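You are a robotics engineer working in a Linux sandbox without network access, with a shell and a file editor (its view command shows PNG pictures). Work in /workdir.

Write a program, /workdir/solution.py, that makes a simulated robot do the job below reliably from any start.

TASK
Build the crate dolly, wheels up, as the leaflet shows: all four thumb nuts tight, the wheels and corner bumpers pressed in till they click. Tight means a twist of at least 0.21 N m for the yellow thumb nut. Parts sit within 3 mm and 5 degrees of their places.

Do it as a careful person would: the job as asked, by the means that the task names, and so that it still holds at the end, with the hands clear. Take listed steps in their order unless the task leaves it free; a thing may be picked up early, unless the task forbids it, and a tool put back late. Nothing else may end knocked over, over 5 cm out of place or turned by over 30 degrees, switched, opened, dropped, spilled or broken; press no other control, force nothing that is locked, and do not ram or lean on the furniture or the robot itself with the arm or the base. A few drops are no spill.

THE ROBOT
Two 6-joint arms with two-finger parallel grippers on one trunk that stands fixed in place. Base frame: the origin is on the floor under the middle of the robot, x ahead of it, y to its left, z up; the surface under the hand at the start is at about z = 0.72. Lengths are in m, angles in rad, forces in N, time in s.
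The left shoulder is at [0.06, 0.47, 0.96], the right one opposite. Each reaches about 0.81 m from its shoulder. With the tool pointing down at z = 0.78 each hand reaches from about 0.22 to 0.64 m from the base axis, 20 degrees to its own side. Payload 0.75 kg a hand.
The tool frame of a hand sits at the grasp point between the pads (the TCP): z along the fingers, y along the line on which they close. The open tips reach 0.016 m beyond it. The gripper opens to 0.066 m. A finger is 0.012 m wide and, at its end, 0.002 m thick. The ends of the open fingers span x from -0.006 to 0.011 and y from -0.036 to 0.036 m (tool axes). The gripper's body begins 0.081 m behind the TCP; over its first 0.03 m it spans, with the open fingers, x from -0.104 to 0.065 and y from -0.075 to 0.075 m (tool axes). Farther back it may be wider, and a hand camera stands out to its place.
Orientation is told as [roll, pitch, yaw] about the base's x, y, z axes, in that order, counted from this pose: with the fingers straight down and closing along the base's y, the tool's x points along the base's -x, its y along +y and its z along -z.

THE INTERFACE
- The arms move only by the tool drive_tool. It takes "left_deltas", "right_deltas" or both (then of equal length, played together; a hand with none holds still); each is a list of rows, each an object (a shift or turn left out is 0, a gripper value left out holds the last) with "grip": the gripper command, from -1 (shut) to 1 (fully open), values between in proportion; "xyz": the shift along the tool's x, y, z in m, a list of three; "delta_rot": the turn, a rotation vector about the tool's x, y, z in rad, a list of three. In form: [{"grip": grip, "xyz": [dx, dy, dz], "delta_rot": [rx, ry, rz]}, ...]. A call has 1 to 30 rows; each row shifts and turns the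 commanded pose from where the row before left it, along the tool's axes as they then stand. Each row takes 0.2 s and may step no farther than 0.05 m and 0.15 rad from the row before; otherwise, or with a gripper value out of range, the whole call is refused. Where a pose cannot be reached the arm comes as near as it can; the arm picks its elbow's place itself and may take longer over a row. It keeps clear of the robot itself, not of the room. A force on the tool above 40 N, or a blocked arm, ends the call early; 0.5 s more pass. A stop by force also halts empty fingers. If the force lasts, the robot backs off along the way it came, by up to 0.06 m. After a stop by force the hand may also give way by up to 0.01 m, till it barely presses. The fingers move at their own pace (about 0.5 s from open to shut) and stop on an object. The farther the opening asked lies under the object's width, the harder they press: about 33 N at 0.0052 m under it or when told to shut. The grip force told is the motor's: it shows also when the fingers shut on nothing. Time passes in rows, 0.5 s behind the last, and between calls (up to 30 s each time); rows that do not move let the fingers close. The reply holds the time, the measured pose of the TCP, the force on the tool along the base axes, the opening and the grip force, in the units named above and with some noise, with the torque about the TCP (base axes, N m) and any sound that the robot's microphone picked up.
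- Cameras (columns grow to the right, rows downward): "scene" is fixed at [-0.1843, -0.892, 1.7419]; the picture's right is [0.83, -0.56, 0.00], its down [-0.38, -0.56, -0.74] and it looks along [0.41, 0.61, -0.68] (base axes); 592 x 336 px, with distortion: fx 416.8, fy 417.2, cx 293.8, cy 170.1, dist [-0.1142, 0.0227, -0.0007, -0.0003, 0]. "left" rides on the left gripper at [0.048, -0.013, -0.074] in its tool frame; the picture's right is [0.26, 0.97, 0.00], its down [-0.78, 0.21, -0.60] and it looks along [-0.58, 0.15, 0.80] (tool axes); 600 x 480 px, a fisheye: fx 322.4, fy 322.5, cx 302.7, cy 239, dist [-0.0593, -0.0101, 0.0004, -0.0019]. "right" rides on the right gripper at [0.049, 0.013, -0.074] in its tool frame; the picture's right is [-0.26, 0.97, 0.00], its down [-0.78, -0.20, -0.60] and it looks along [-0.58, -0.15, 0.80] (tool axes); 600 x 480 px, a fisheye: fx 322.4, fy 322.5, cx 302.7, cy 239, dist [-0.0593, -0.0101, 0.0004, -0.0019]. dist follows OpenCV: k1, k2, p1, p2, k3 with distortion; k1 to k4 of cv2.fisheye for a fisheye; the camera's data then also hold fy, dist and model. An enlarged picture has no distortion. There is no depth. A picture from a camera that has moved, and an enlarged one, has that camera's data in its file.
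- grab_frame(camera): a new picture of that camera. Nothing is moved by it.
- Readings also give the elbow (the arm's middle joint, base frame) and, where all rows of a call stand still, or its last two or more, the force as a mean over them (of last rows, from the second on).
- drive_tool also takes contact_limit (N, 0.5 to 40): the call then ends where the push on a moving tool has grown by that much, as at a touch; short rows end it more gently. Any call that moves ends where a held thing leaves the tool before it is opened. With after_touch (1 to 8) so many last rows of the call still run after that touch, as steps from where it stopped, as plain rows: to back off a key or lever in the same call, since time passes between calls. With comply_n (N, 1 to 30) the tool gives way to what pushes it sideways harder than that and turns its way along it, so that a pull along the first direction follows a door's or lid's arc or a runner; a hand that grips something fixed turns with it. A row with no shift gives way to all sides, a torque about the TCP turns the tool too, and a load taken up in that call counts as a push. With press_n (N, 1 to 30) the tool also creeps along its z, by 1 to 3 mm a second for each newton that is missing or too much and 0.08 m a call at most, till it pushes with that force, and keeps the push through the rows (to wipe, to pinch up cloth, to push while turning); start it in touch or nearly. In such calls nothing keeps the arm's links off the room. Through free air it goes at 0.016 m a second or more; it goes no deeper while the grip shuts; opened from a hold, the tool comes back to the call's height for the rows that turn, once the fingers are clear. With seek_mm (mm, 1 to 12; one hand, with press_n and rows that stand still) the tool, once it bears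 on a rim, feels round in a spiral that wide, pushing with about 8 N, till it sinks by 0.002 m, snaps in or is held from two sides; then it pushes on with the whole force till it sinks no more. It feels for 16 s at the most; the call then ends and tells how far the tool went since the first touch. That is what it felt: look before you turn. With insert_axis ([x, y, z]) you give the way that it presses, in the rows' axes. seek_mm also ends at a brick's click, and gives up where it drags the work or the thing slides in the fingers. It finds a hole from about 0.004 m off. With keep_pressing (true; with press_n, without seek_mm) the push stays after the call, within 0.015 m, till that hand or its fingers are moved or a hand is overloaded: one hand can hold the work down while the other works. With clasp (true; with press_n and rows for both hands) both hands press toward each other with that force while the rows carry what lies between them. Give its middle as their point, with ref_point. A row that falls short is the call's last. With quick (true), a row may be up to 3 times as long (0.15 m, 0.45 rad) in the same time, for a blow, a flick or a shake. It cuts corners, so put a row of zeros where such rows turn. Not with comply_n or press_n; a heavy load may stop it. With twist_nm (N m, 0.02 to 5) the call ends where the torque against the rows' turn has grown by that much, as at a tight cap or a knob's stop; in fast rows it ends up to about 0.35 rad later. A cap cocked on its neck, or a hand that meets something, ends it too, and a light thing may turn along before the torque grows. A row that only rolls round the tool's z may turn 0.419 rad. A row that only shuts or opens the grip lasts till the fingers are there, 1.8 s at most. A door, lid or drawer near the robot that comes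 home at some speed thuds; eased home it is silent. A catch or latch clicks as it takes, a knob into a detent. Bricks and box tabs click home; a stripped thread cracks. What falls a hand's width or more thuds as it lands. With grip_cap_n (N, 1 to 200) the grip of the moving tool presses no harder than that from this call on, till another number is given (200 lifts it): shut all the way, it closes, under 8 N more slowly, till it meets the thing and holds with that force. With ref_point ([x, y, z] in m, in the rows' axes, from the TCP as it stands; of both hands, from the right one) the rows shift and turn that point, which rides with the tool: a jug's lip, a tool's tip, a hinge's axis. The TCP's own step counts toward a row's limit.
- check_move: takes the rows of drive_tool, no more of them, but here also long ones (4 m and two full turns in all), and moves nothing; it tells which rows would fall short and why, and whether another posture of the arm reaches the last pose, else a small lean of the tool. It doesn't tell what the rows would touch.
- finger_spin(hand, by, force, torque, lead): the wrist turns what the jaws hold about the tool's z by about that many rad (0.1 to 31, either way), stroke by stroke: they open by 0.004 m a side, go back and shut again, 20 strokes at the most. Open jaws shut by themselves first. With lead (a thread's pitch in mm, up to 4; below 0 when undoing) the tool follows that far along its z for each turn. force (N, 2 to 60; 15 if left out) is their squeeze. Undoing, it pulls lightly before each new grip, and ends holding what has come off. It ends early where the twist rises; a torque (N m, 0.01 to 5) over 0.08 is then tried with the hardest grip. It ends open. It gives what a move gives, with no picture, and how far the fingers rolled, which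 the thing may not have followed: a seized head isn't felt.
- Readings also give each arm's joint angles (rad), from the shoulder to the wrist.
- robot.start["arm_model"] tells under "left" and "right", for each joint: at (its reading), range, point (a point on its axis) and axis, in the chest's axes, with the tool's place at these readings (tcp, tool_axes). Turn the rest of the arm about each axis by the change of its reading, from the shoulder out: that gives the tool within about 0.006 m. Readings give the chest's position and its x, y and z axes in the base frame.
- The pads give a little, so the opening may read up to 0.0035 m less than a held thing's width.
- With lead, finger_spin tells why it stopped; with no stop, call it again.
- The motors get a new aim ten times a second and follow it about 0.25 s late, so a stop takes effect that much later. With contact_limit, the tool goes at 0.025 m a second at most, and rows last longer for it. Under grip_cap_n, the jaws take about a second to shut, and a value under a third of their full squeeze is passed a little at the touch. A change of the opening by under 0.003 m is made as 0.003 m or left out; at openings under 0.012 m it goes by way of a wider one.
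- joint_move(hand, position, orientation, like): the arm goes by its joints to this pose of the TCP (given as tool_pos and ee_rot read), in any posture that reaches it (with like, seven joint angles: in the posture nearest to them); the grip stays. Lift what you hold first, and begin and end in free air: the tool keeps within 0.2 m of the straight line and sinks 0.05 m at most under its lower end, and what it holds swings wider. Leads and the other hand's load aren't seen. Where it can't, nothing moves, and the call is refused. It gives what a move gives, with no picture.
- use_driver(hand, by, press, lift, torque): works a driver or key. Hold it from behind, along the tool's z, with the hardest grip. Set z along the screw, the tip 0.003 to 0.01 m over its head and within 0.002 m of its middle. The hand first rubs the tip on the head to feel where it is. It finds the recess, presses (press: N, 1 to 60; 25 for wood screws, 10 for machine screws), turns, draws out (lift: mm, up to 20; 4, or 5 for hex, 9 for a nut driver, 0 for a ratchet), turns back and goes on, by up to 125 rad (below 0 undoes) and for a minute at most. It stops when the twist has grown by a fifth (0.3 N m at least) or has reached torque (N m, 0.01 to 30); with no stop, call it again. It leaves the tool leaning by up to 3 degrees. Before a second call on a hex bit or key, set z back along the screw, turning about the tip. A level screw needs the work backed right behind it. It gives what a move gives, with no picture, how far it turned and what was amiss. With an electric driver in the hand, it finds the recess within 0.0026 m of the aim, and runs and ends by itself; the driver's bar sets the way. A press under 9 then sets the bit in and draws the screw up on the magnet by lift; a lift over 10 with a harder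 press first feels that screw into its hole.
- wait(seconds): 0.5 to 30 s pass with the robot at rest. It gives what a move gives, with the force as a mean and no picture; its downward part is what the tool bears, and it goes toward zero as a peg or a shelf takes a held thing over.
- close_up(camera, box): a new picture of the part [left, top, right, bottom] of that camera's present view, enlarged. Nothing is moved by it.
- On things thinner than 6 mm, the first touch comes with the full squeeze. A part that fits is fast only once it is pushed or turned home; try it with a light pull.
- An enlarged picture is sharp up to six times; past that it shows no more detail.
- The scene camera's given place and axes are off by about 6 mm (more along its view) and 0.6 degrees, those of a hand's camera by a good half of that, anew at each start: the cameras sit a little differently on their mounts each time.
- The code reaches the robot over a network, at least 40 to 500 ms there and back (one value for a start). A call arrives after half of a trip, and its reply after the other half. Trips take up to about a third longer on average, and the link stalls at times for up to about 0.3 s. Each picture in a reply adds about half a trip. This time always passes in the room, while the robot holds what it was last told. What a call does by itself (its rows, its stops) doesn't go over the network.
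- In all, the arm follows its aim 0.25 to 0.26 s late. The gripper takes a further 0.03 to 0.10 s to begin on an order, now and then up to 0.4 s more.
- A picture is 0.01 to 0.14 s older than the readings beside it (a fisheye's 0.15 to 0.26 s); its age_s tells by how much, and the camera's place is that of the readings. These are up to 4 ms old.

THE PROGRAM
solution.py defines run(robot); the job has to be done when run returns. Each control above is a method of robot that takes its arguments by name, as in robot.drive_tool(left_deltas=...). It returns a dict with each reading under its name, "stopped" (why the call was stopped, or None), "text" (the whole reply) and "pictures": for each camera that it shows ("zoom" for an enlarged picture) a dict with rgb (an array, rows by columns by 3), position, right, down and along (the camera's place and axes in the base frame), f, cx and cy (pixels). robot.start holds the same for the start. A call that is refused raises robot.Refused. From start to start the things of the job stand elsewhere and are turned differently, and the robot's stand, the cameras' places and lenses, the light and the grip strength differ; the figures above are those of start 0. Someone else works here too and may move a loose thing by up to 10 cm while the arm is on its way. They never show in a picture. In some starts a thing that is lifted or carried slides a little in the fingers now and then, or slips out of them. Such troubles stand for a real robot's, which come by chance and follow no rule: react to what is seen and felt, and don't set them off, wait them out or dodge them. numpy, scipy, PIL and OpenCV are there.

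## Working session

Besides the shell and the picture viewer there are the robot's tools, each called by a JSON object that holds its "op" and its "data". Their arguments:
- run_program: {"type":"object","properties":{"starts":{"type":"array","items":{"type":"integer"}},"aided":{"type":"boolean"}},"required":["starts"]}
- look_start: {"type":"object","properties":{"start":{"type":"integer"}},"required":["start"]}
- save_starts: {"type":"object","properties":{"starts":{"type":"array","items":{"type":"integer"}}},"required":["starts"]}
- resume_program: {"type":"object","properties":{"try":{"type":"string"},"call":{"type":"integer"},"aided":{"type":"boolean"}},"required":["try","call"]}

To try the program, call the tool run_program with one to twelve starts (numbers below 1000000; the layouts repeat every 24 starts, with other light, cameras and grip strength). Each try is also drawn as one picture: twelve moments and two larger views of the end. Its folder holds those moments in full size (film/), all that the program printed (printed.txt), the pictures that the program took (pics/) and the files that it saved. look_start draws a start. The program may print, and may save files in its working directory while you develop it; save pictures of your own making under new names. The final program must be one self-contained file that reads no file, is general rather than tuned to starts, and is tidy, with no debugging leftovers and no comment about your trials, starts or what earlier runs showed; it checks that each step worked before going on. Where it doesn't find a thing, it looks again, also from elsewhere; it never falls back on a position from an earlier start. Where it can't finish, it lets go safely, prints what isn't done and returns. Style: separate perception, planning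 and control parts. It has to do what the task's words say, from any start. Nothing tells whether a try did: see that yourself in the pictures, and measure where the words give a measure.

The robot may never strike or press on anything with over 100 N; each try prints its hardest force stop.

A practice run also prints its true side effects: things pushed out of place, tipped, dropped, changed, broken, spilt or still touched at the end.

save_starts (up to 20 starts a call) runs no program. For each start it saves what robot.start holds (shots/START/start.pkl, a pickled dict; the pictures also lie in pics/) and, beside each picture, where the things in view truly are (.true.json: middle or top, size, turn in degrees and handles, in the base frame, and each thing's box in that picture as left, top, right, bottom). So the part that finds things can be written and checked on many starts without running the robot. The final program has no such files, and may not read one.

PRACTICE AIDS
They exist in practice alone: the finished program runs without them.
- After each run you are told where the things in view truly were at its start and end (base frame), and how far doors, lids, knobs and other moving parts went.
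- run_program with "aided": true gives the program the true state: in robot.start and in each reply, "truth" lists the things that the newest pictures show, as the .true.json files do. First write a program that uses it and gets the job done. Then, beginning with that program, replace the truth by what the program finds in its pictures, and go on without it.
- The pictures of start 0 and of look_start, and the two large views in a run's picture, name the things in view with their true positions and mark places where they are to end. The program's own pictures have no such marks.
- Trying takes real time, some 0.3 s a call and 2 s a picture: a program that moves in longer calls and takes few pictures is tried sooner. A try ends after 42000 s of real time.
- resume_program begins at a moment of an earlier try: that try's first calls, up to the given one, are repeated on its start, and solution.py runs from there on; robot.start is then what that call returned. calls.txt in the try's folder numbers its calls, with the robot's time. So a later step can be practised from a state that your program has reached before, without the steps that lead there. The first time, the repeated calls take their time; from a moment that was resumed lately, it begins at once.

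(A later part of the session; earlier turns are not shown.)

```bash
cd /workdir; cat src/p8_plan.py
```

```text
from p7_room import *
from p5_hand import *
from collections import Counter, namedtuple
# ======================================================================
# Planning: poses and ways for the hands
# ======================================================================

HOVER = 45 * MM
LONGEST = 0.597
MOST_ROLL = {"brace": 0.65, "nut": 0.4}


def strain(chain, tools, slack=0.0):
    """How awkward each pose is for the arm; endless where the arm cannot take it."""
    q, stretch = chain.solve(tools), chain.stretch(tools)
    lean = np.arccos(np.clip(-tools[..., 2, 2], -1, 1))
    cost = ((lean / (30 * DEG)) ** 2 + 0.5 * q[..., 3] ** 2 + 1.5 * ramp(stretch, 0.575, LONGEST)
            + ramp(stretch, 0.26, 0.18) + ramp(np.abs(q[..., 5]), 2.2, 2.9)
            + ramp(q[..., 4], 0.6, 0.3) + ramp(q[..., 4], 1.9, 2.1))
    hovering = np.linalg.norm(chain.wrist(tools) + HOVER * EZ, axis=-1)
    possible = (chain.allows(q, 0.06 - 12 * slack) & (np.maximum(stretch, hovering - 3 * MM) < LONGEST + slack)
                & (np.abs(q[..., 3]) < 1.7 + 25 * slack) & (lean < 66 * DEG + 25 * slack))
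    return np.where(possible, cost, np.inf)


def pose_costs(hand, kind, tools, fingers, relief, slack=0.0):
    """The cost of coming straight down to each of these poses; the slack eases the limits."""
    level = np.abs(tools[..., 2, 1]) < MOST_ROLL.get(kind, 0.25) + 20 * slack
    costs = np.where(level, strain(hand.chain, tools, slack), np.inf)
    left = np.isfinite(costs)
    gaps = relief.gaps(tools[left], BODY_POINTS[hand.side], Relief.WIDE)
    costs[left] += np.where(gaps < 9 * MM - 1.5 * slack, np.inf, 2 * ramp(gaps, 22 * MM, 9 * MM))
    left = np.isfinite(costs)
    costs[left] += relief.crowding(tools[left], fingers, 0.5 * MM - slack)
    return costs


def grip_costs(hand, kind, frame, relief, grips=None, slack=0.0, turns=SYMMETRIES):
    """For a part at this pose: the cost of each grip (rows) in each turn about the part (columns)."""
    grips = grips or GRIPS[kind]
    tools = frame @ turns[kind] @ np.array([grip.tool for grip in grips])[:, None]
    costs = np.empty(tools.shape[:2])
    for width in {grip.width for grip in grips}:
        rows = [k for k, grip in enumerate(grips) if grip.width == width]
        costs[rows] = pose_costs(hand, kind, tools[rows], grips[rows[0]].fingers, relief, slack)
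    return costs + [[grip.cost] for grip in grips]


def place_costs(hand, kind, world, place, relief, grips=None, slack=0.0):
    """The grip costs at a seat or a spot; over a corner of the deck the camera sees most from the inner side."""
    costs = grip_costs(hand, kind, world.carrier_frame(place.carrier) @ place.local, relief, grips, slack)
    if kind == "bumper" and isinstance(place, Seat):
        costs += 0.8 * (1 + SYMMETRIES[kind][:, :2, 0] @ unit(np.sign(place.local[:2, 3])))
    return costs


def within_reach(chain, tool):
    """The pose, drawn towards the shoulder if it is too far out."""
    return shifted(tool, -unit(chain.wrist(tool)) * max(0, chain.stretch(tool) - LONGEST - 3 * MM))


def hand_points(hand):
    """In the tool's axes: points on the hand and on what it holds."""
    load = [carry(hand.load.local, PART_POINTS[hand.load.kind])] if hand.load else []
    return np.vstack([finger_points(hand.width), BODY_POINTS[hand.side], *load])


def route(hand, start, goal, relief):
    """Poses that take the hand and its load from start to goal, no higher than they must be; or None."""
    chain = hand.chain
    first, last = chain.solve(start), chain.solve(goal)
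    count = math.ceil(max(np.abs(last - first).max() / 0.11, np.linalg.norm(goal[:3, 3] - start[:3, 3]) / 0.03, 1))
    shares = np.linspace(0, 1, count + 1)
    points, margin = hand_points(hand), 28 * MM if hand.load and hand.load.kind == "brace" else 14 * MM
    for bow in (0, 0.06, 0.12, -0.06):
        tools = np.array([chain.forward(first + share * (last - first)) for share in shares])
        tools[:, :3, 3] = np.linspace(start[:3, 3], goal[:3, 3], count + 1)
        tools[:, 0, 3] -= bow * np.sin(math.pi * shares)
        lacks = np.maximum(margin - relief.gaps(tools, points, Relief.WIDE), 0)
        rises = [lacks[max(0, k - 2):k + 3].max() for k in range(count + 1)]
        tools = [within_reach(chain, shifted(tool, rise * EZ)) for tool, rise in zip(tools, rises)]
        tools = [*line(start, tools[0], 0.02)[:-1], *tools, *line(tools[-1], goal, 0.015)]
        q = chain.solve(np.array(tools))
        if max(rises) < 0.16 and chain.allows(q, -0.05).all() and np.abs(np.diff(q, axis=0)).max() < 0.5:
            return tools


def viewpoint(hand, point, distance=0.24, swing=0.0):
    """A pose from which the hand's camera has the point in plain view; or None."""
    away = point - hand.chain.shoulder
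    for pitch in range(0, 41, 10):
        tool = tool_pose((0.5 * math.atan2(away[1], away[0]) + swing) / DEG, pitch)
        tool[:3, 3] = point - tool[:3, :3] @ (distance * about_y(-20 * DEG)[:, 2] + hand.mount[:3, 3])
        if hand.chain.stretch(tool) < 0.59 and hand.chain.allows(hand.chain.solve(tool), 0.1):
            return tool


# ======================================================================
# Planning: where the deck stands while the hands work on it
# ======================================================================

BLOCK_EDGE = BLOCK_X + BLOCK_HALF[0]
HOME = tuple(DECK_HOME[:2, 3])
NEAR_STATION = 12 * MM
STATIONS = [(x * MM, y * MM) for x in (40, 18, -50, -72, -94, -135) for y in range(-55, 56, 11)]


def lifted_deck(station, tilt):
    """On the mat: the deck's pose with its near edge raised."""
    return pose((station[0] + DECK_HALF[0], station[1], 0), about_y(tilt)) @ pose((-DECK_HALF[0], 0, DECK_THICKNESS))


def resting_deck(station):
    """On the mat: the deck lies flat, or with its near part on the braces' blocks, or wholly on them."""
    if station[0] < BLOCK_EDGE:
        return pose((*station, BLOCK_HEIGHT + SLAB))
    rise = (BLOCK_HEIGHT + SLAB - DECK_THICKNESS) * (station[0] - DECK_HALF[0] < BLOCK_EDGE)
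    return lifted_deck(station, rise / (station[0] + DECK_HALF[0] - BLOCK_EDGE))


def clearances(points, start, end, extent):
    """How far the deck stays from these points of the mat, at each moment of its way between two stations."""
    offsets = points[:, None, :2] - np.linspace(start, end, 12)
    return np.maximum(extent[0] - offsets, offsets - extent[1]).max(-1).min(0)


def peg_hold(hand, pitch):
    """On the deck: the tool round the near peg on its side."""
    return tool_pose(0, pitch, (-PEG_X, math.copysign(PEG_Y, hand.chain.shoulder[1]), 2 * MM))


def clear_of_trunk(hand, tool):
    x, _, z = carry(tool, BODY_POINTS[hand.side]).T
    return np.maximum(x - TRUNK_FRONT, z - TRUNK_TOP).min() > 6 * MM


def peg_pitch(hands, decks):
    """A pitch with which these hands can hold their pegs with the deck at these poses; or None."""
    for pitch in (8, 0, -8, -15, -22):
        tools = [(hand, deck @ peg_hold(hand, pitch)) for hand in hands for deck in decks]
        if all(clear_of_trunk(hand, tool) and strain(hand.chain, tool, 2 * MM) < np.inf for hand, tool in tools):
            return pitch


def unease(hands, seat, mat, station):
    """How hard the work on a seat is with the deck at this station."""
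    if seat.is_handle:
        return 0.0 if distance(station, HOME) < NEAR_STATION else np.inf
    deck = mat @ resting_deck(station)
    tools = deck @ seat.local @ PLAIN_GRIPS[seat.kind]
    cost = min(strain(hand.chain, tools).min() + 1.5 * (seat.local[1, 3] * hand.chain.shoulder[1] < 0)
               for hand in hands.values())
    if seat.kind == "nut":
        tools = deck @ seat.local @ SPINNING_POSES
        cost = 0.5 * min(cost, 1.5) + min(strain(hand.chain, tools).min() for hand in hands.values())
    overhang = BLOCK_EDGE - station[0] - seat.local[0, 3]
    if overhang > 0.055:
        return np.inf if seat.kind in ("nut", "wheel") else cost + 0.4
    return 0.7 * cost + 0.3 * (overhang > 0.01) if seat.kind == "wheel" else cost


# ======================================================================
# Planning: the next step of the job
# ======================================================================

Carry = namedtuple("Carry", "cost hand part grip turn seat spot")
Fasten = namedtuple("Fasten", "cost hand seat tool peg_pitch")
Nudge = namedtuple("Nudge", "cost hand part start end")
Shift = namedtuple("Shift", "station pitch")
Spot = namedtuple("Spot", "carrier local plain", defaults=[False])

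PRESS_OPENINGS = {"wheel": 22 * MM, "bumper": 0.0}


def spinning_pose(yaw):
    """From the nut's underside: the pads round the nut, and the middle of the wrist on its axis."""
    return tool_pose(yaw, math.asin(TIP_MIDDLE / (Chain.HAND + TIP)) / DEG, (0, 0, 5.5 * MM))


def pressing_poses(kind):
    """From the part's origin, in the deck's axes: the fingertips' lowest corners on its top."""
    top = BUMPER_HEIGHT if kind == "bumper" else math.sqrt(WHEEL_RADIUS ** 2 - (PRESS_OPENINGS[kind] / 2) ** 2)
    yaws = range(0, 360, 10) if kind == "bumper" else [base + yaw for base in (0, 180) for yaw in range(-30, 31, 10)]
    tools = [(tool_pose(yaw, pitch, (0, 0, top)), pitch) for yaw in yaws for pitch in range(-24, 49, 6)]
    return np.array([shifted(tool, -4.9 * MM * np.sign(pitch) * tool[:3, 0]) for tool, pitch in tools])


def make_spots(kind):
    """Places where a part may be put down for a while; the plain ones lie in a grid on the mat."""
    if kind == "brace":
        return ([Spot("deck", pose(millimetres((-12, y, 4)))) for y in (-90, -65, -40, 0, 40, 65, 90)]
                + [Spot("deck", pose(millimetres((-116, 0, 0))))]
                + [Spot("mat", pose(millimetres((0, y, 0)), about_z(math.pi / 2))) for y in (-385, -245, 245, 385)])
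    spots = [Spot("mat", pose((x * MM, y * MM, AXLE_REACH * (kind == "wheel")), about_z(yaw * DEG)), True)
             for x in range(-140, 141, 40) for y in range(-385, 386, 55)
             for yaw in range(0, 360, 45 if kind == "fork" else 360)]
    if kind == "wheel":
        spots += [Spot("mat", pose((*middle, WHEEL_RADIUS), about_z(math.pi / 2) @ Z_TO_X)) for middle in CHOCKS]
        return spots + [Spot("deck", pose((-14 * MM, y * MM, WHEEL_RADIUS), Z_TO_X)) for y in (-60, -20, 20, 60)]
    if kind == "fork":
        return spots + [Spot("deck", pose(millimetres((-14, y, 4)), about_z(yaw)))
                        for y in (-100, -50, 0, 50, 100) for yaw in (0, math.pi)]
    return spots + [Spot("deck", pose(millimetres((-109, y, 0)))) for y in (-75, -25, 25, 75)]


def side_spots(kind, radius):
    """Places where a round part may stand on its rim, halfway through being turned over."""
    return [Spot("mat", pose((x * MM, y * MM, radius), about_z(yaw * DEG) @ Z_TO_X) @ pose(-MIDDLES[kind]), True)
            for x in (-110, -30, 50) for y in range(-385, 386, 55) for yaw in range(0, 360, 45)]


SPOTS = {kind: make_spots(kind) for kind in KINDS}
SIDE_SPOTS = {"nut": side_spots("nut", 14.7 * MM), "bumper": side_spots("bumper", 18 * MM)}
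SPINNING_POSES = np.array([spinning_pose(yaw) for yaw in range(0, 360, 30)])
PRESSING_POSES = {kind: pressing_poses(kind) for kind in PRESS_OPENINGS}


def cheapest(steps):
    return min((step for step in steps if step and step.cost < np.inf), key=lambda step: step.cost, default=None)


class Planner:
    """Chooses each step anew from the state of the world; what has failed before costs more."""

    EXTRA_CARRY, SKEWED, EASY, HOPELESS = 3.5, 5.0, 1.8, 16.0
    MOST_REGRIPS, MOST_NUDGES = 4, 14

    def __init__(self, hands, world):
        self.hands, self.world = hands, world
        self.failures = Counter()
        self.target, self.nudges, self.impasses, self.may_improvise = None, 0, 0, False

    @property
    def slack(self):
        return min(self.impasses, 3) * MM

    def relent(self):
        """With no step in sight: forgive what has failed, and allow grips with less room."""
        self.impasses += 1
        self.may_improvise = self.impasses > 1
        self.failures.clear()
        self.world.absent.clear()
        for part in self.world.loose():
            part.regrips = 0

    def blame(self, step):
        if isinstance(step, Carry):
            row = GRIPS[step.part.kind].index(step.grip)
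            self.failures.update([(step.part, row), (step.part, row, step.turn), (step.seat, row)])
        elif isinstance(step, Fasten):
            self.failures[step.seat, step.hand] += 1
        elif isinstance(step, Shift):
            self.failures[step.station,] += 1
            self.target = None

    @property
    def station(self):
        return tuple((inverse(self.world.mat) @ self.world.deck)[:2, 3])

    def pick_costs(self, hand, part, relief):
        costs = grip_costs(hand, part.kind, self.world.frame(part), relief, slack=self.slack, turns=PICK_TURNS)
        costs[:, len(SYMMETRIES[part.kind]):] += self.SKEWED
        for key, count in self.failures.items():
            if key[0] is part:
                costs[key[1:]] += count
        return costs

    def seat_costs(self, hand, seat, relief):
        """The cost of each grip at this seat; far seats go first, as parts on the near ones would be in the way."""
        costs = place_costs(hand, seat.kind, self.world, seat, relief, slack=self.slack).min(1)
        costs += (seat.local[0, 3] < 0) * (3 if seat.kind == "wheel" else 1)
        return costs + [self.failures[seat, row] for row in range(len(costs))]

    def carry(self, hand, part, picks, puts, seat=None, spot=None):
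        picks = picks[:, :len(SYMMETRIES["brace"])] if seat and seat.kind == "brace" else picks
        totals = picks.min(1) + puts
        best = totals.argmin()
        return Carry(totals[best] + 2 * ramp(part.score, 0.7, 0.4), hand, part, GRIPS[part.kind][best],
                     picks[best].argmin(), seat, spot)

    def free_spots(self, kind, spots, relief, way):
        """Of these spots, those with room for such a part, off this way of the deck."""
        def cost(spot):
            points = carry(spot.local, PART_POINTS[kind])[:, :2]
            if spot.carrier == "deck":
                return max(0, (np.abs(points) - DECK_HALF).max()) / (30 * MM)
            fits = (np.abs(points) < MAT_HALF - 4 * MM).all() and clearances(points, *way, extent).min() > 25 * MM
            return 1.0 * (spot.plain and kind == "wheel") if fits else np.inf

        extent, points = self.extent(), PART_POINTS[kind]
        spots = [spot for spot in spots if cost(spot) < np.inf]
        frames = np.array([self.world.carrier_frame(spot.carrier) @ spot.local for spot in spots]).reshape(-1, 4, 4)
        costs = relief.crowding(frames, points, (-3 if kind == "wheel" else -0.7) * MM) + [*map(cost, spots)]
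        costs += 4 * (relief.gaps(frames, points, Relief.WIDE) < -5 * MM) * [spot.carrier == "mat" for spot in spots]
        return [(spot, frame, cost) for spot, frame, cost in zip(spots, frames, costs) if cost < np.inf]

    def put_down(self, part, relief, onward, way):
        """The best carry to a free spot, counting what comes after; or else a step that turns the part over."""
        if part.kind == "fork" and part.local[2, 2] < 0.5:
            return self.tip_over(part, relief)
        return (self.carry_to_spot(part, SPOTS[part.kind], 48 if part.kind == "fork" else 12, relief, onward, way)
                or self.carry_to_spot(part, SIDE_SPOTS.get(part.kind, ()), 64, relief, onward, way))

    def carry_to_spot(self, part, spots, count, relief, onward, way):
        spots, steps, known = self.free_spots(part.kind, spots, relief, way), [], {}
        for hand in self.hands.values():
            picks = self.pick_costs(hand, part, relief)
            for k in self.promising(hand, spots, count) if picks.min() < np.inf else ():
                spot, frame, crowding = spots[k]
                if k not in known:
                    known[k] = {h: grip_costs(h, part.kind, frame, relief).min(1) for h in self.hands.values()}
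                steps.append(self.carry(hand, part, picks, known[k][hand] + crowding + onward(known[k]), spot=spot))
        return cheapest(steps)

    def promising(self, hand, spots, count):
        """The special spots, and of the plain ones some in easy reach of this hand and some between the hands."""
        places = np.array([frame[:2, 3] for _, frame, _ in spots]).reshape(-1, 2)
        crowding = 0.1 * np.array([cost for _, _, cost in spots])
        reaches = {h: np.linalg.norm(places - h.chain.shoulder[:2], axis=1) for h in self.hands.values()}
        return {*(k for k, (spot, _, _) in enumerate(spots) if not spot.plain),
                *np.argsort(np.abs(reaches[hand] - 0.42) + crowding)[:count],
                *np.argsort(np.max(list(reaches.values()), axis=0) + crowding)[:count // 2]}

    def nudge(self, part, relief, pushes):
        """The best of these pushes with the shut fingers, each given by its cost, its point and its way."""
        steps, crowded = [], Relief(self.world)
        for cost, point, way in pushes if self.nudges < self.MOST_NUDGES else ():
            tips = point + np.outer((-9 * MM, 22 * MM), unit(way * (1, 1, 0)))
            tools = np.array([[tool_pose(yaw, pitch, end) for end in tips]
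                              for yaw in range(0, 360, 20) for pitch in range(0, 41, 10)])
            for hand in self.hands.values():
                costs = pose_costs(hand, part.kind, tools, finger_points(0), relief).sum(1)
                costs += 5 * (crowded.gaps(tools[:, 0], finger_points(0), Relief.TIGHT) < 0)
                start, end = inverse(self.world.frame(part)) @ tools[costs.argmin()]
                steps.append(Nudge(2 * self.EXTRA_CARRY + cost + costs.min(), hand, part, start, end))
        return cheapest(steps)

    def tip_over(self, fork, relief):
        """A push that tips a fork over which lies on its side or on its cheeks."""
        frame = self.world.frame(fork)
        if abs(frame[2, 0]) > 0.7:
            pushes = [((math.copysign(9.3, frame[2, 0]), -32, 3), -frame[:3, 2])]
        else:
            pushes = [((16.3 * side, -10, 7), -side * frame[:3, 0]) for side in (1, -1)]
        return self.nudge(fork, relief, [(0, carry(frame, millimetres(point)), way) for point, way in pushes])

    def shove(self, part):
        """A push on the top of a part that takes it towards more room on the mat."""
        relief, points = Relief(self.world, [part]), carry(self.world.frame(part), PART_POINTS[part.kind])
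        level = points[:, 2].max() - min(0.45 * np.ptp(points[:, 2]), 14 * MM)
        top, pushes = points[points[:, 2] > level], []
        middle = np.r_[top[:, :2].mean(0), level]
        for way in circle(1, 0, 12):
            moved = points + 22 * MM * way
            cost = -relief.gaps(np.eye(4), moved, Relief.ROOMY) / (3 * MM) + 5 * (1 - self.world.over_mat(moved).mean())
            pushes.append((cost, middle + ((top - middle) @ way).min() * way, way))
        return self.nudge(part, relief, pushes)

    def spot_for_load(self, hand):
        """The nearest spot at which the hand can put down what it holds, as it holds it; or None."""
        relief, part = Relief(self.world), hand.load
        grips = [Grip(inverse(part.local), hand.width)]
        for spots in (SPOTS[part.kind], SIDE_SPOTS.get(part.kind, ())):
            step = cheapest(Carry(grip_costs(hand, part.kind, frame, relief, grips).min() + crowding
                                  + 5 * distance(frame[:3, 3], hand.tool[:3, 3]), hand, part, grips[0], 0, None, spot)
                            for spot, frame, crowding in self.free_spots(part.kind, spots, relief, (self.station,) * 2))
            if step:
                return step

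    def put_away(self, part, way):
        def onward(costs):
            return 0.5 * min(cost.min() for cost in costs.values()) if part.kind != "brace" else 0

        return self.put_down(part, Relief(self.world, [part]), onward, way)

    def robbery(self, part, seat):
        """The cost of taking a part across the deck from a side that needs it."""
        side = np.sign(part.local[1, 3])
        needed = sum(other.kind == part.kind and not other.part and other.local[1, 3] * side > 0
                     for other in self.world.seats)
        spare = sum(other.local[1, 3] * side > 0 for other in self.world.loose(part.kind)) - needed
        return 1.5 * self.EXTRA_CARRY * (part.carrier == "mat" and seat.local[1, 3] * side < 0 and spare < 1)

    def bring(self, parts, seats):
        """The best carry of one of these parts towards one of these seats: straight there, or by way of a new grip."""
        options = []
        for part in parts:
            relief = Relief(self.world, [part])
            puts = {hand: {seat: self.seat_costs(hand, seat, relief) for seat in seats} for hand in self.hands.values()}
            steps = []
            for hand in self.hands.values():
                picks = self.pick_costs(hand, part, relief)
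                steps += [self.carry(hand, part, picks, costs + self.robbery(part, seat), seat)
                          for seat, costs in puts[hand].items()]
            onward = {hand: np.min([costs + self.robbery(part, seat) for seat, costs in puts[hand].items()], axis=0)
                      for hand in puts}
            options.append((part, relief, onward, cheapest(steps)))
        direct = cheapest(option[3] for option in options)
        if direct and direct.cost < 2 * self.EXTRA_CARRY:
            return direct
        return cheapest([direct] + [self.put_down(
            part, relief, lambda costs: self.EXTRA_CARRY + min((costs[h] + puts[h]).min() for h in puts),
            (self.station,) * 2) for part, relief, puts, _ in options if part.regrips < self.MOST_REGRIPS])

    def spin(self, hand, seat):
        """Turning a nut, best with the other hand on a peg that is far enough from it."""
        costs = strain(hand.chain, self.world.deck @ seat.local @ SPINNING_POSES)
        apart = seat.local[1, 3] * hand.chain.shoulder[1] > 0
        pitch = peg_pitch([hand.other], [self.world.deck]) if apart and self.failures[seat, hand] < 2 else None
        return Fasten(costs.min() + (pitch is None) + self.failures[seat, hand], hand, seat, None, pitch)

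    def press(self, hand, seat):
        """Pressing a part home, best so that the push does not load the weak joint of the forearm."""
        poses, fingers = PRESSING_POSES[seat.kind], finger_points(PRESS_OPENINGS[seat.kind])
        tools = self.world.deck @ pose(seat.local[:3, 3]) @ poses
        costs = pose_costs(hand, seat.kind, tools, fingers, Relief(self.world, [seat.part]))
        for k in np.flatnonzero(np.isfinite(costs)):
            costs[k] += (hand.chain.jacobian(hand.chain.solve(tools[k]))[2, 3] / 0.015) ** 2
        return Fasten(costs.min() + self.failures[seat, hand], hand, seat, poses[costs.argmin()], None)

    def fasten(self, seat):
        return cheapest((self.spin if seat.kind == "nut" else self.press)(hand, seat) for hand in self.hands.values())

    def blocks(self, part, seat):
        """Whether a loose part lies on a seat or close to it."""
        points = carry(self.world.deck @ seat.local, PART_POINTS[seat.kind])
        return part.carrier == "deck" and self.world.body(part).distance(points).min() < 4 * MM

    def work(self, seats):
        """The best step on these seats with the deck where it is; what lies in their way goes first."""
        empty = [seat for seat in seats if not seat.part]
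        for part in self.world.loose():
            if any(self.blocks(part, seat) for seat in seats) and part.regrips < self.MOST_REGRIPS:
                step = empty and part.kind == empty[0].kind and self.bring([part], empty)
                step = step or self.put_away(part, (self.station,) * 2)
                if step and step.cost < self.HOPELESS:
                    return step
        step = cheapest(self.fasten(seat) for seat in seats if seat.part)
        return step or (self.bring(self.world.loose(empty[0].kind), empty) if empty else None)

    def extent(self):
        """The corners of the deck with the loose parts that ride on it."""
        points = np.vstack([-DECK_HALF, DECK_HALF, *(carry(part.local, PART_POINTS[part.kind])[:, :2]
                                                     for part in self.world.loose() if part.carrier == "deck")])
        return points.min(0), points.max(0)

    def in_the_way(self, station):
        """The parts on the mat that the deck would come too close to, and those that it would take out of reach."""
        def hinders(part):
            if part.carrier == "deck":
                return self.reaches(part, self.station) and not self.reaches(part, station)
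            gaps = clearances(carry(part.local, PART_POINTS[part.kind]), self.station, station, extent)
            return gaps.min() < min(14 * MM, gaps[0] - 1 * MM)

        extent = self.extent()
        return [part for part in self.world.loose() if hinders(part)]

    def shifting_pitch(self, station):
        return peg_pitch(self.hands.values(), (self.world.deck, self.world.mat @ resting_deck(station)))

    def worth(self, station, stages):
        """How much of the job can be done in its order at this station, less what it takes to get there."""
        worth = -2.0 * len(self.in_the_way(station)) - 6 * np.abs(np.subtract(station, HOME)).sum()
        for seats in stages:
            costs = np.array([unease(self.hands, seat, self.world.mat, station) for seat in seats])
            worth += np.maximum(3 - costs, 0).sum()
            if costs.max() > self.EASY:
                break
        return worth

    def shift(self, station, parts):
        """The next step that takes the deck to this station, with these parts in its way."""
        self.target = station
        if not parts:
            return Shift(station, self.shifting_pitch(station))
        if all(part.regrips < self.MOST_REGRIPS for part in parts):
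            return cheapest(self.put_away(part, (self.station, station)) for part in parts)

    def reaches(self, part, station):
        """Whether a hand can get at a part that rides on the deck, with the deck at this station."""
        frame = self.world.mat @ resting_deck(station) @ part.local
        tools = frame @ SYMMETRIES[part.kind][:, None] @ np.array([grip.tool for grip in GRIPS[part.kind]])
        return any(np.isfinite(strain(hand.chain, tools)[np.abs(tools[..., 2, 1]) < 0.25]).any()
                   for hand in self.hands.values())

    def can_shift(self, station):
        return distance(station, self.station) > NEAR_STATION and self.shifting_pitch(station) is not None

    def move_deck(self, stages, helps):
        """The next step that takes the deck to the best of the stations that help; or None."""
        stations = [station for station in STATIONS
                    if self.failures[station,] < 2 and helps(station) and self.can_shift(station)]
        stuck = {part for part in self.world.loose() if part.regrips >= self.MOST_REGRIPS}
        for station in sorted(stations, key=lambda station: -self.worth(station, stages)):
            parts = self.in_the_way(station)
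            step = stuck.isdisjoint(parts) and self.shift(station, parts)
            if step:
                return step
            stuck.update(parts if stuck.isdisjoint(parts) else ())
        self.target = None

    def is_stuck(self, part):
        relief = Relief(self.world, [part])
        return all(self.pick_costs(hand, part, relief).min() == np.inf for hand in self.hands.values())

    def make_room(self, part):
        """A step that takes a close neighbour away from this part; or None."""
        points = carry(self.world.frame(part), PART_POINTS[part.kind])
        return cheapest(self.put_away(other, (self.station,) * 2) for other in self.world.loose()
                        if other is not part and self.world.body(other).distance(points).min() < 25 * MM)

    def improvise(self, stages):
        """Once for each impasse, and each time in another way: change something, so that a step may open up."""
        def serves(station):
            return any(unease(self.hands, seat, self.world.mat, station) < self.EASY for seat in stages[0])

        if not self.may_improvise:
            return None
        self.may_improvise = False
        needed, stuck = self.world.loose(stages[0][0].kind), list(filter(self.is_stuck, self.world.loose()))
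        parts = [part for part in needed if part in stuck] or stuck or needed
        remedies = [lambda: cheapest(map(self.make_room, parts)), lambda: cheapest(map(self.shove, parts)),
                    lambda: self.move_deck(stages, serves)]
        return next(filter(None, (remedies[(self.impasses + 1 + k) % 3]() for k in range(3))), None)

    def next_step(self, stages):
        """The next step towards the open seats, given stage by stage; or None if there is none."""
        def eases_work(station):
            return any(unease(self.hands, seat, self.world.mat, station) < min(self.EASY - 0.2, cost - 0.4)
                       for seat, cost in costs.items())

        def fetches_part(station):
            return any(self.reaches(part, station) and not self.reaches(part, self.station)
                       for part in self.world.loose(stages[0][0].kind) if part.carrier == "deck")

        step = self.target and self.can_shift(self.target) and self.shift(self.target, self.in_the_way(self.target))
        if step:
            return step
        self.target = None
        costs = {seat: unease(self.hands, seat, self.world.mat, self.station) for seat in stages[0]}
        return (self.work([seat for seat in stages[0] if costs[seat] < self.EASY])
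                or self.move_deck(stages, eases_work)
                or self.work([seat for seat in stages[0] if costs[seat] < np.inf])
                or self.move_deck(stages, fetches_part)
                or self.improvise(stages))
```

```bash
cd /workdir; cat src/p5_hand.py src/p10_job.py; cat tmp/t_seek.py
```

```text
from p0_base import *
from p2_kin import *
from p1b_kit import *
from p4_belief import *
# ======================================================================
# Control: the arms
# ======================================================================

SIDES = ("left", "right")
FULL_SQUEEZE = 200


class Trouble(Exception):
    """A step did not go as it should."""


class Stopped(Trouble):
    """The robot ended a move by itself."""


def read_pose(reply, side):
    axes = Rotation.from_euler("xyz", reply[side + "_ee_rot"]).as_matrix() @ DOWN
    return pose(reply[side + "_tool_pos"], axes)


class Hand:
    """One arm. Poses are true ones; the commands lead them by the joints' sag and friction."""

    SAG = np.array([[0, -2.5, 0, 0, 1.5, 0], [0, -28, -9, 0, 0, 0]]) * 1e-3
    BAND = np.array([[2, 1.5, 5.5, 2, 2, 1.5], [0, 16.5, 0, 0, 0, 0]]) * 1e-3
    MOST_TRIM = np.array([[35, 35, 35, 35, 35, 35], [3, 9, 4, 3, 3, 3]]) * 1e-3
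    REVERSAL = 1.2e-3
    STRETCHING = unit(np.array([0.0, 1, -2, 0, 1, 0]))
    STIFFNESS = np.array([43, 265, 227, 10.4, 37, 10.4]) * 1.5

    def __init__(self, rig, side):
        self.rig, self.side = rig, side
        self.chain = rig.belief.chains[side]
        self.command = read_pose(rig.robot.start, side)
        self.way = np.zeros(6)
        self.trim, self.drift = np.zeros((2, 6)), np.zeros(3)
        self.mount = self.given_mount = None
        self.load, self.held_width, self.parked = None, 0.0, False
        self.read(rig.robot.start)
        self.goal = self.q

    def read(self, reply):
        self.note(read_pose(reply, self.side))
        self.joints = reply[self.side + "_joint angles"]
        self.width = reply[self.side + "_width"]
        self.squeeze = reply[self.side + "_finger_force"]
        self.force = np.array(reply[self.side + "_contact_force"])
        self.torque = np.array(reply[self.side + "_torque"])

    def note(self, reading):
        self.q = self.chain.solve(reading)
        self.rig.belief.follow(self.side, self.q)

    @property
    def tool(self):
        return self.rig.belief.true_tool(self.side, self.q)

    @property
    def other(self):
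        return next(hand for hand in self.rig.hands.values() if hand is not self)

    def reading_for(self, tool):
        return self.rig.belief.reading_for(self.side, tool)

    def lead(self, q):
        loads = self.chain.loads(q)
        sag, band = self.SAG[0] + self.SAG[1] * loads, self.BAND[0] + self.BAND[1] * np.abs(loads)
        return sag + self.trim[0] + np.maximum(band + self.trim[1], 0) * self.way

    def aim(self, q):
        """The command that brings the joints from their last goal to these readings."""
        self.way = np.clip(self.way + (q - self.goal) / self.REVERSAL, -1, 1)
        self.goal = q
        return shifted(self.chain.forward(q + self.lead(q)), self.drift)

    def aims(self, tools, force=(0, 0, 0), point=(0, 0, 0)):
        """The commands for these poses, with the joints wound up to press with this force at a point of the tool."""
        commands = []
        for tool in tools:
            q = self.reading_for(tool)
            torques = self.chain.jacobian(q).T @ np.r_[force, np.cross(tool[:3, :3] @ point, force)]
            commands.append(self.aim(q + torques / self.STIFFNESS))
        return commands

    def relaxed(self):
        """The command under which the joints rest where they are, in the middle of their friction."""
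        self.goal, self.way = self.q, np.zeros(6)
        return self.aim(self.q)

    def learn_lag(self):
        """After a move through free air: lead further where the tool or a joint fell short, and start from here.

        A lack of stretch counts less for the joints, as a small one takes large turns.
        """
        short = self.goal - self.q
        self.drift += 0.1 * np.clip(self.chain.jacobian(self.q)[:3] @ short, -6 * MM, 6 * MM)
        short = np.clip(short - 0.5 * self.STRETCHING * (self.STRETCHING @ short), -0.02, 0.02)
        self.trim = np.clip(self.trim + [0.3 * short, 0.15 * short * self.way], -self.MOST_TRIM, self.MOST_TRIM)
        self.goal = self.q

    def restart(self):
        """Tell the robot to stay as it is: after a stop or a shortfall it has changed its command."""
        self.drift *= 0
        command = self.relaxed()
        angles = Rotation.from_matrix(command[:3, :3] @ DOWN).as_euler("xyz")
        try:
            self.rig.read(self.rig.robot.joint_move(hand=self.side, position=command[:3, 3].tolist(),
                                                    orientation=angles.tolist(), like=list(self.joints)))
        except self.rig.robot.Refused:
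            note("RESTART REFUSED")  #D
            command = self.chain.forward(self.q)
        self.command, self.goal = command, self.q

    def follow(self, tools, still=1, free=True, force=(0, 0, 0), point=(0, 0, 0), quick=False):
        self.rig.drive({self: self.aims(tools, force, point)}, still, quick=quick)
        if free:
            self.learn_lag()

    def seek(self, way):
        """Let the robot feel for the hole that the load has missed."""
        try:
            self.rig.send({self: [{}] * 3}, press_n=8, seek_mm=3, insert_axis=(way @ self.tool[:3, :3]).tolist())
        except Stopped:
            self.check_load()
        else:
            self.restart()

    def holds_load(self):
        return self.squeeze > 6 and self.width > self.held_width - 4 * MM

    def check_load(self):
        if not self.holds_load():
            raise Trouble(f"the {self.load.kind} has left the hand")

    def move(self, tool, step=0.02, turn_step=0.1, **options):
        start = self.rig.belief.true_tool(self.side, self.goal)
        self.follow(line(start, tool, step, turn_step), **options)

    def miss(self, tool, point=(0, 0, 0)):
        """The twist from where the tool is to this pose, taken at a point that rides with the tool."""
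        return twist_between(self.tool @ pose(point), tool @ pose(point))

    def settle(self, tool, within=0.7 * MM, turn_within=0.012, tries=5, point=(0, 0, 0), weights=(1, 1, 1)):
        """Correct the pose in free air till it is near enough; after a jump past it there are a few more tries."""
        far_off, miss = 0, self.miss(tool, point)
        for left in range(tries, -4, -1):
            before, miss = miss, self.miss(tool, point)
            excess = np.linalg.norm(miss[:3] * weights) - within
            if excess < 0 and np.linalg.norm(miss[3:]) < turn_within:
                return
            far_off = (far_off + 1) * (np.linalg.norm(miss[:3]) > 5 * MM + within and miss[:3] @ before[:3] > 0)
            if far_off == 5 or far_off >= 3 and self.force @ unit(miss[:3]) < -7:
                self.trim *= 0
                self.restart()
                raise Trouble("something is in the way of the hand")
            jumped = excess > 1.2 * MM and distance(before[:3], miss[:3]) > 2 * MM
            if left <= -3 * jumped:
                return
            self.follow([tool])

    def grip(self, width, squeeze=FULL_SQUEEZE):
        if width == 0 or abs(width - self.width) > 2 * MM:
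            self.rig.drive({self: []}, 0, width, squeeze)

    def release(self, width):
        """Stop pushing and twisting, then open the jaws."""
        self.rig.drive({self: [self.relaxed()]}, 1, width)


class Rig:
    """The robot with both arms."""

    ROWS = 30

    def __init__(self, robot):
        self.robot = robot
        chest = np.array(robot.start["chest position"])
        self.belief = Belief({side: Chain(chest + robot.start["arm_model"][side]["point"][1]) for side in SIDES})
        self.hands = {side: Hand(self, side) for side in SIDES}
        self.clicked = False

    def read(self, reply):
        for hand in self.hands.values():
            hand.read(reply)
        heard = str(reply.get("heard"))
        self.clicked = (self.clicked or "snap" in heard or "click" in heard) and "pop" not in heard

    def heard_click(self):
        """Whether a part has clicked home since this was last asked, and has not popped out again."""
        clicked, self.clicked = self.clicked, False
        return clicked

    def send(self, rows, **options):
        try:
            reply = self.robot.drive_tool(**{hand.side + "_deltas": steps for hand, steps in rows.items()}, **options)
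        except self.robot.Refused as refusal:
            for hand in rows:
                hand.restart()
            raise Trouble(f"the move was refused: {refusal}")
        self.read(reply)
        if reply["stopped"] or "out of reach" in reply["text"]:
            note("STOP", [line for line in reply["text"].split("\n") if "out of reach" in line or line.startswith("stopped")])  #D
            fell_short = max(np.abs(hand.goal - hand.q).max() for hand in rows) > 0.08
            for hand in rows:
                hand.restart()
            if reply["stopped"] or fell_short:
                raise Stopped(reply["stopped"] or "the arm cannot go there")

    def drive(self, commands, still=1, width=None, squeeze=FULL_SQUEEZE, quick=False):
        """Take the hands through lists of commanded poses of equal length, rest, and then set the jaws."""
        rows = {hand: [] for hand in commands}
        for targets in zip(*commands.values()):
            count = max(len(line(hand.command, target, 0.045, 0.44 if quick else 0.14))
                        for hand, target in zip(commands, targets))
            for hand, target in zip(commands, targets):
                start = hand.command
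                for k in range(count):
                    after = blend(start, target, (k + 1) / count)
                    step = inverse(hand.command) @ after
                    rows[hand].append({"xyz": step[:3, 3].tolist(), "delta_rot": turn_vector(step).tolist()})
                    hand.command = after
        last = [{}] * still + ([] if width is None else [{"grip": float(min(2 * width / FULL_WIDTH - 1, 1))}])
        rows = {hand: steps + last for hand, steps in rows.items()}
        options = {"grip_cap_n": squeeze} if width == 0 else {}
        for first in range(0, len(next(iter(rows.values()))), self.ROWS):
            self.send({hand: steps[first:first + self.ROWS] for hand, steps in rows.items()}, quick=quick, **options)
from p9_work import *
from devlog import checkpoint  #D
from contextlib import suppress
# ======================================================================
# The job
# ======================================================================

class Scout(Skill):
    """Looks over the table from above."""

    PLACES = [(0.02, 0.12), (None, 0.10), (None, 0.30), (None, 0.50),
              (0.04, 0.50), (0.02, 0.30), (0.17, 0.30), (0.18, 0.50)]
    STANCES = [(0.22, 0.0), (0.19, 0.9), (0.26, -0.9), (0.2, 2.2)]
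    MOST_LOOKS = 40

    def points(self, side):
        """Points to look at on one side: over the mat, beside it, and along the table's front."""
        x, y = self.world.mat[:2, 3]
        sign = 1 if side == "left" else -1
        return [np.array([TABLE_LOW[0] + 0.1 if ahead is None else x + ahead, y + sign * aside, MAT_TOP])
                for ahead, aside in self.PLACES]

    def view(self, point, kinds=KINDS[1:], thorough=False, away=0.24, swing=0.0):
        """Scan the table round a point with a hand that can see there; gives the places worth a closer look."""
        point = np.r_[point[:2], max(MAT_TOP, self.world.ground(point))]
        nearer = self.rig.hands["left" if point[1] > self.world.mat[1, 3] else "right"]
        for hand in (nearer, nearer.other):
            tool = viewpoint(hand, point, away, swing)
            if tool is not None:
                hand.grip(FULL_WIDTH)
                lack = 14 * MM - Relief(self.world).gaps(tool, hand_points(hand), Relief.WIDE)
                self.mover.travel(hand, within_reach(hand.chain, shifted(tool, max(lack, 0) * EZ)))
                return self.sight.scan(self.sight.look(hand), kinds, point if thorough else None)
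        return []

    def survey(self):
        for side in ("right", "left"):
            for point in self.points(side):
                with suppress(Trouble):
                    self.view(point)

    def search(self, kind, attempt):
        """Look for a missing part, outwards from where one was seen last, and at each attempt from another side."""
        on_deck = [self.world.deck[:3, 3] + (0.06 * sx, 0.1 * sy, 0) for sx, sy in CORNERS]
        points = self.points("left") + self.points("right") + on_deck
        if kind in self.world.last_seen:
            points.insert(0, self.world.last_seen[kind])
        missing, seen = self.world.missing(kind), []
        while points and self.world.missing(kind) >= missing:
            seen.append(points.pop(0))
            with suppress(Trouble):
                for hint in self.view(seen[-1], [kind], True, *self.STANCES[attempt % len(self.STANCES)]):
                    planned = np.array(seen + points)[:, :2]
                    if len(planned) < self.MOST_LOOKS and np.linalg.norm(planned - hint[:2], axis=1).min() > 0.04:
                        note("  hint", hint * 1000)  #D
                        points.append(hint)
            points.sort(key=lambda point: distance(point[:2], seen[0][:2]) + 0.7 * distance(point[:2], seen[-1][:2]))
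        return self.world.missing(kind) < missing

    def find_deck(self):
        """Look for the deck from above: near where it was, and then wherever its colour shows."""
        views = [self.sight.grab("scene")]
        self.world.deck_found = True
        for side, hand in self.rig.hands.items():
            self.mover.travel(hand, viewpoint(hand, self.points(side)[0], 0.3))
            views.append(self.sight.take(hand))
            self.sight.anchor(views[-1], "mat")
            if self.sight.regain_deck(views[-1], self.world.deck):
                return
        deck = find_deck(views)
        resting = self.world.mat @ resting_deck((inverse(self.world.mat) @ deck)[:2, 3])
        guess = twisted(resting, np.r_[0, 0, 0, 0, 0, turn_vector(deck @ inverse(resting))[2]])
        if not self.sight.regain_deck(views[-1], guess):
            raise Trouble("the deck does not show")


class Job:
    MOST_STEPS, MOST_TROUBLES, MOST_IMPASSES = 200, 40, 7

    def __init__(self, robot):
        self.rig = Rig(robot)
        self.world = World(self.rig.belief)
        self.sight = Sight(self.rig, self.world)
        self.mover = Mover(self.rig, self.world)
        self.planner = Planner(self.rig.hands, self.world)
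        self.scout, self.carrying, self.nudging, self.screwing, self.pressing, self.shifting = (
            skill(self.rig, self.world, self.sight, self.mover)
            for skill in (Scout, Carrying, Nudging, Screwing, Pressing, Shifting))
        self.searches = Counter()
        self.troubles = self.unloadings = 0

    def begin(self):
        self.sight.place_deck_and_mat(self.rig.robot.start["pictures"])
        for hand in self.rig.hands.values():
            hand.restart()
        self.scout.survey()

    def build(self):
        for _ in range(self.MOST_STEPS):
            if not self.world.stages() or self.troubles >= self.MOST_TROUBLES:
                return
            checkpoint(self)  #D
            step = None
            try:
                if self.tidy_up() or self.find_missing():
                    continue
                step, self.unloadings = self.planner.next_step(self.world.stages()), 0
                note("STEP", describe(step))  #D
                if step:
                    self.planner.nudges += isinstance(step, Nudge)
                    self.skill_for(step).run(step)
                    self.planner.impasses *= not getattr(step, "seat", None)
                elif self.planner.impasses < self.MOST_IMPASSES:
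                    self.reconsider()
                else:
                    return
            except (Trouble, ValueError) as trouble:  #D
            #R except (Trouble, ValueError):
                note("TROUBLE", trouble, "" if isinstance(trouble, Trouble) else __import__("traceback").format_exc())  #D
                self.troubles += 1
                if step:
                    self.planner.blame(step)

    def skill_for(self, step):
        if isinstance(step, Fasten):
            return self.screwing if step.seat.kind == "nut" else self.pressing
        return {Carry: self.carrying, Nudge: self.nudging, Shift: self.shifting}[type(step)]

    def reconsider(self):
        """With no step in sight: look anew, in turn at the parts that are needed and at the whole table."""
        self.planner.relent()
        if self.planner.impasses % 2:
            for part in self.world.loose():
                part.score *= 0.8
            for part in self.world.loose(self.world.stages()[0][0].kind):
                self.scout.view(self.world.frame(part)[:3, 3], [part.kind], True, 0.2)
        else:
            for part in self.world.loose():
                self.world.forget(part)
            self.searches.clear()
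            self.scout.survey()

    def tidy_up(self):
        """Deal with what a failed step has left: a lost load, a lost deck, a load that is still held."""
        for hand in self.rig.hands.values():
            if hand.load and not hand.holds_load():
                self.world.lose(hand.load)
                hand.load = None
                return True
        if not self.world.deck_found:
            self.scout.find_deck()
            return True
        for hand in self.rig.hands.values():
            if hand.load:
                self.unload(hand)
                return True
        return False

    def unload(self, hand):
        """Put the load down at a free spot; failing that twice, just where it is."""
        self.unloadings += 1
        step = self.planner.spot_for_load(hand) if self.unloadings < 3 else None
        if step:
            self.carrying.put_down(hand, step.spot)
        else:
            self.carrying.abandon(hand)

    def find_missing(self):
        """Look for parts that are not accounted for; for those of later steps only once."""
        needed = self.world.stages()[0][0].kind
        for kind in KINDS:
            if self.world.missing(kind) > 0 and self.searches[kind] < (4 if kind == needed else 1):
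                note("SEARCH", kind, self.searches[kind])  #D
                self.searches[kind] += 1
                if self.scout.search(kind, self.searches[kind] - 1):
                    self.searches[kind] = 0
                return True
        return False

    def finish(self):
        """Let go of what is still held, take the hands clear, and tell what is left to do."""
        for hand in self.rig.hands.values():
            with suppress(Trouble):
                if hand.load:
                    self.carrying.abandon(hand)
                self.mover.park(hand)
        undone = [str(seat) for seat in self.world.seats if not seat.done]
        silent = [str(seat) for seat in self.world.seats if seat.silent_presses >= Pressing.MOST_PRESSES]
        print("Not done: " + ", ".join(undone) if undone else "The dolly is built.")
        if silent:
            print("Pressed with full force, but not heard to click: " + ", ".join(silent))


def describe(step):  #D
    if isinstance(step, Carry):  #D
        return "carry %s %s %s grip %d cost %.1f to %s" % (step.hand.side, step.part.kind, step.part.local[:3, 3] * 1000, GRIPS[step.part.kind].index(step.grip), step.cost, step.seat.name if step.seat else (step.spot.carrier, step.spot.local[:3, 3] * 1000))  #D
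    return "fasten %s %s %s cost %.1f" % (step.hand.side, step.seat.kind, step.seat.name, step.cost) if isinstance(step, Fasten) else str(step)  #D


def run(robot):
    cv2.setNumThreads(1)
    job = Job(robot)
    try:
        job.begin()
        job.build()
    finally:
        job.finish()
import sys,glob
from jd import *
kind=sys.argv[1]; n=0
for d in sorted(glob.glob('/workdir/runs/%s_*'%sys.argv[2])):
    run=d.split('/')[-1]; J={(e['n'],e['side']):e for e in joints(run)}; cur=None
    for l in open(d+'/x.txt'):
        w=l.replace('[',' ').replace(']',' ').split()
        if len(w)<2: continue
        if w[1]=='CHECKPOINT' and cur is not None:
            n+=1
            if any(x[0] in'SM' for x in cur[2:]): print(*cur)
            cur=None
        if w[1:3]==['STEP','carry'] and w[4]==kind and w[-1] in('left','right','near','far'): cur=[run[9:]+':'+w[0],w[3][0]+'>'+w[-2][0]+w[-1][0]]; side=w[3]
        if cur is None: continue
        if w[1]=='go': lean=w[w.index('lean')+1]
        if w[1]=='lined': e=J.get((int(w[0]),side)); cur.append('| b%.2f ln%s'%(e['q1'][2]-.1974,lean) if e else '|')
        if w[1]=='lower': cur.append('%.0f'%(float(w[2])+float(w[4])))
        if w[1]=='lower': rise=float(w[2])
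        if w[1]=='SEEK': cur.append('S%.0f(%.0f,%.0f)'%(rise+float(w[2]),float(w[3]),float(w[4])))
        if w[1]=='MISS': cur.append('M(%s)'%','.join('%.0f'%float(x) for x in w[-3:]))
        if w[1]=='TROUBLE': cur.append('T:'+' '.join(w[2:8]))
print(n)
```

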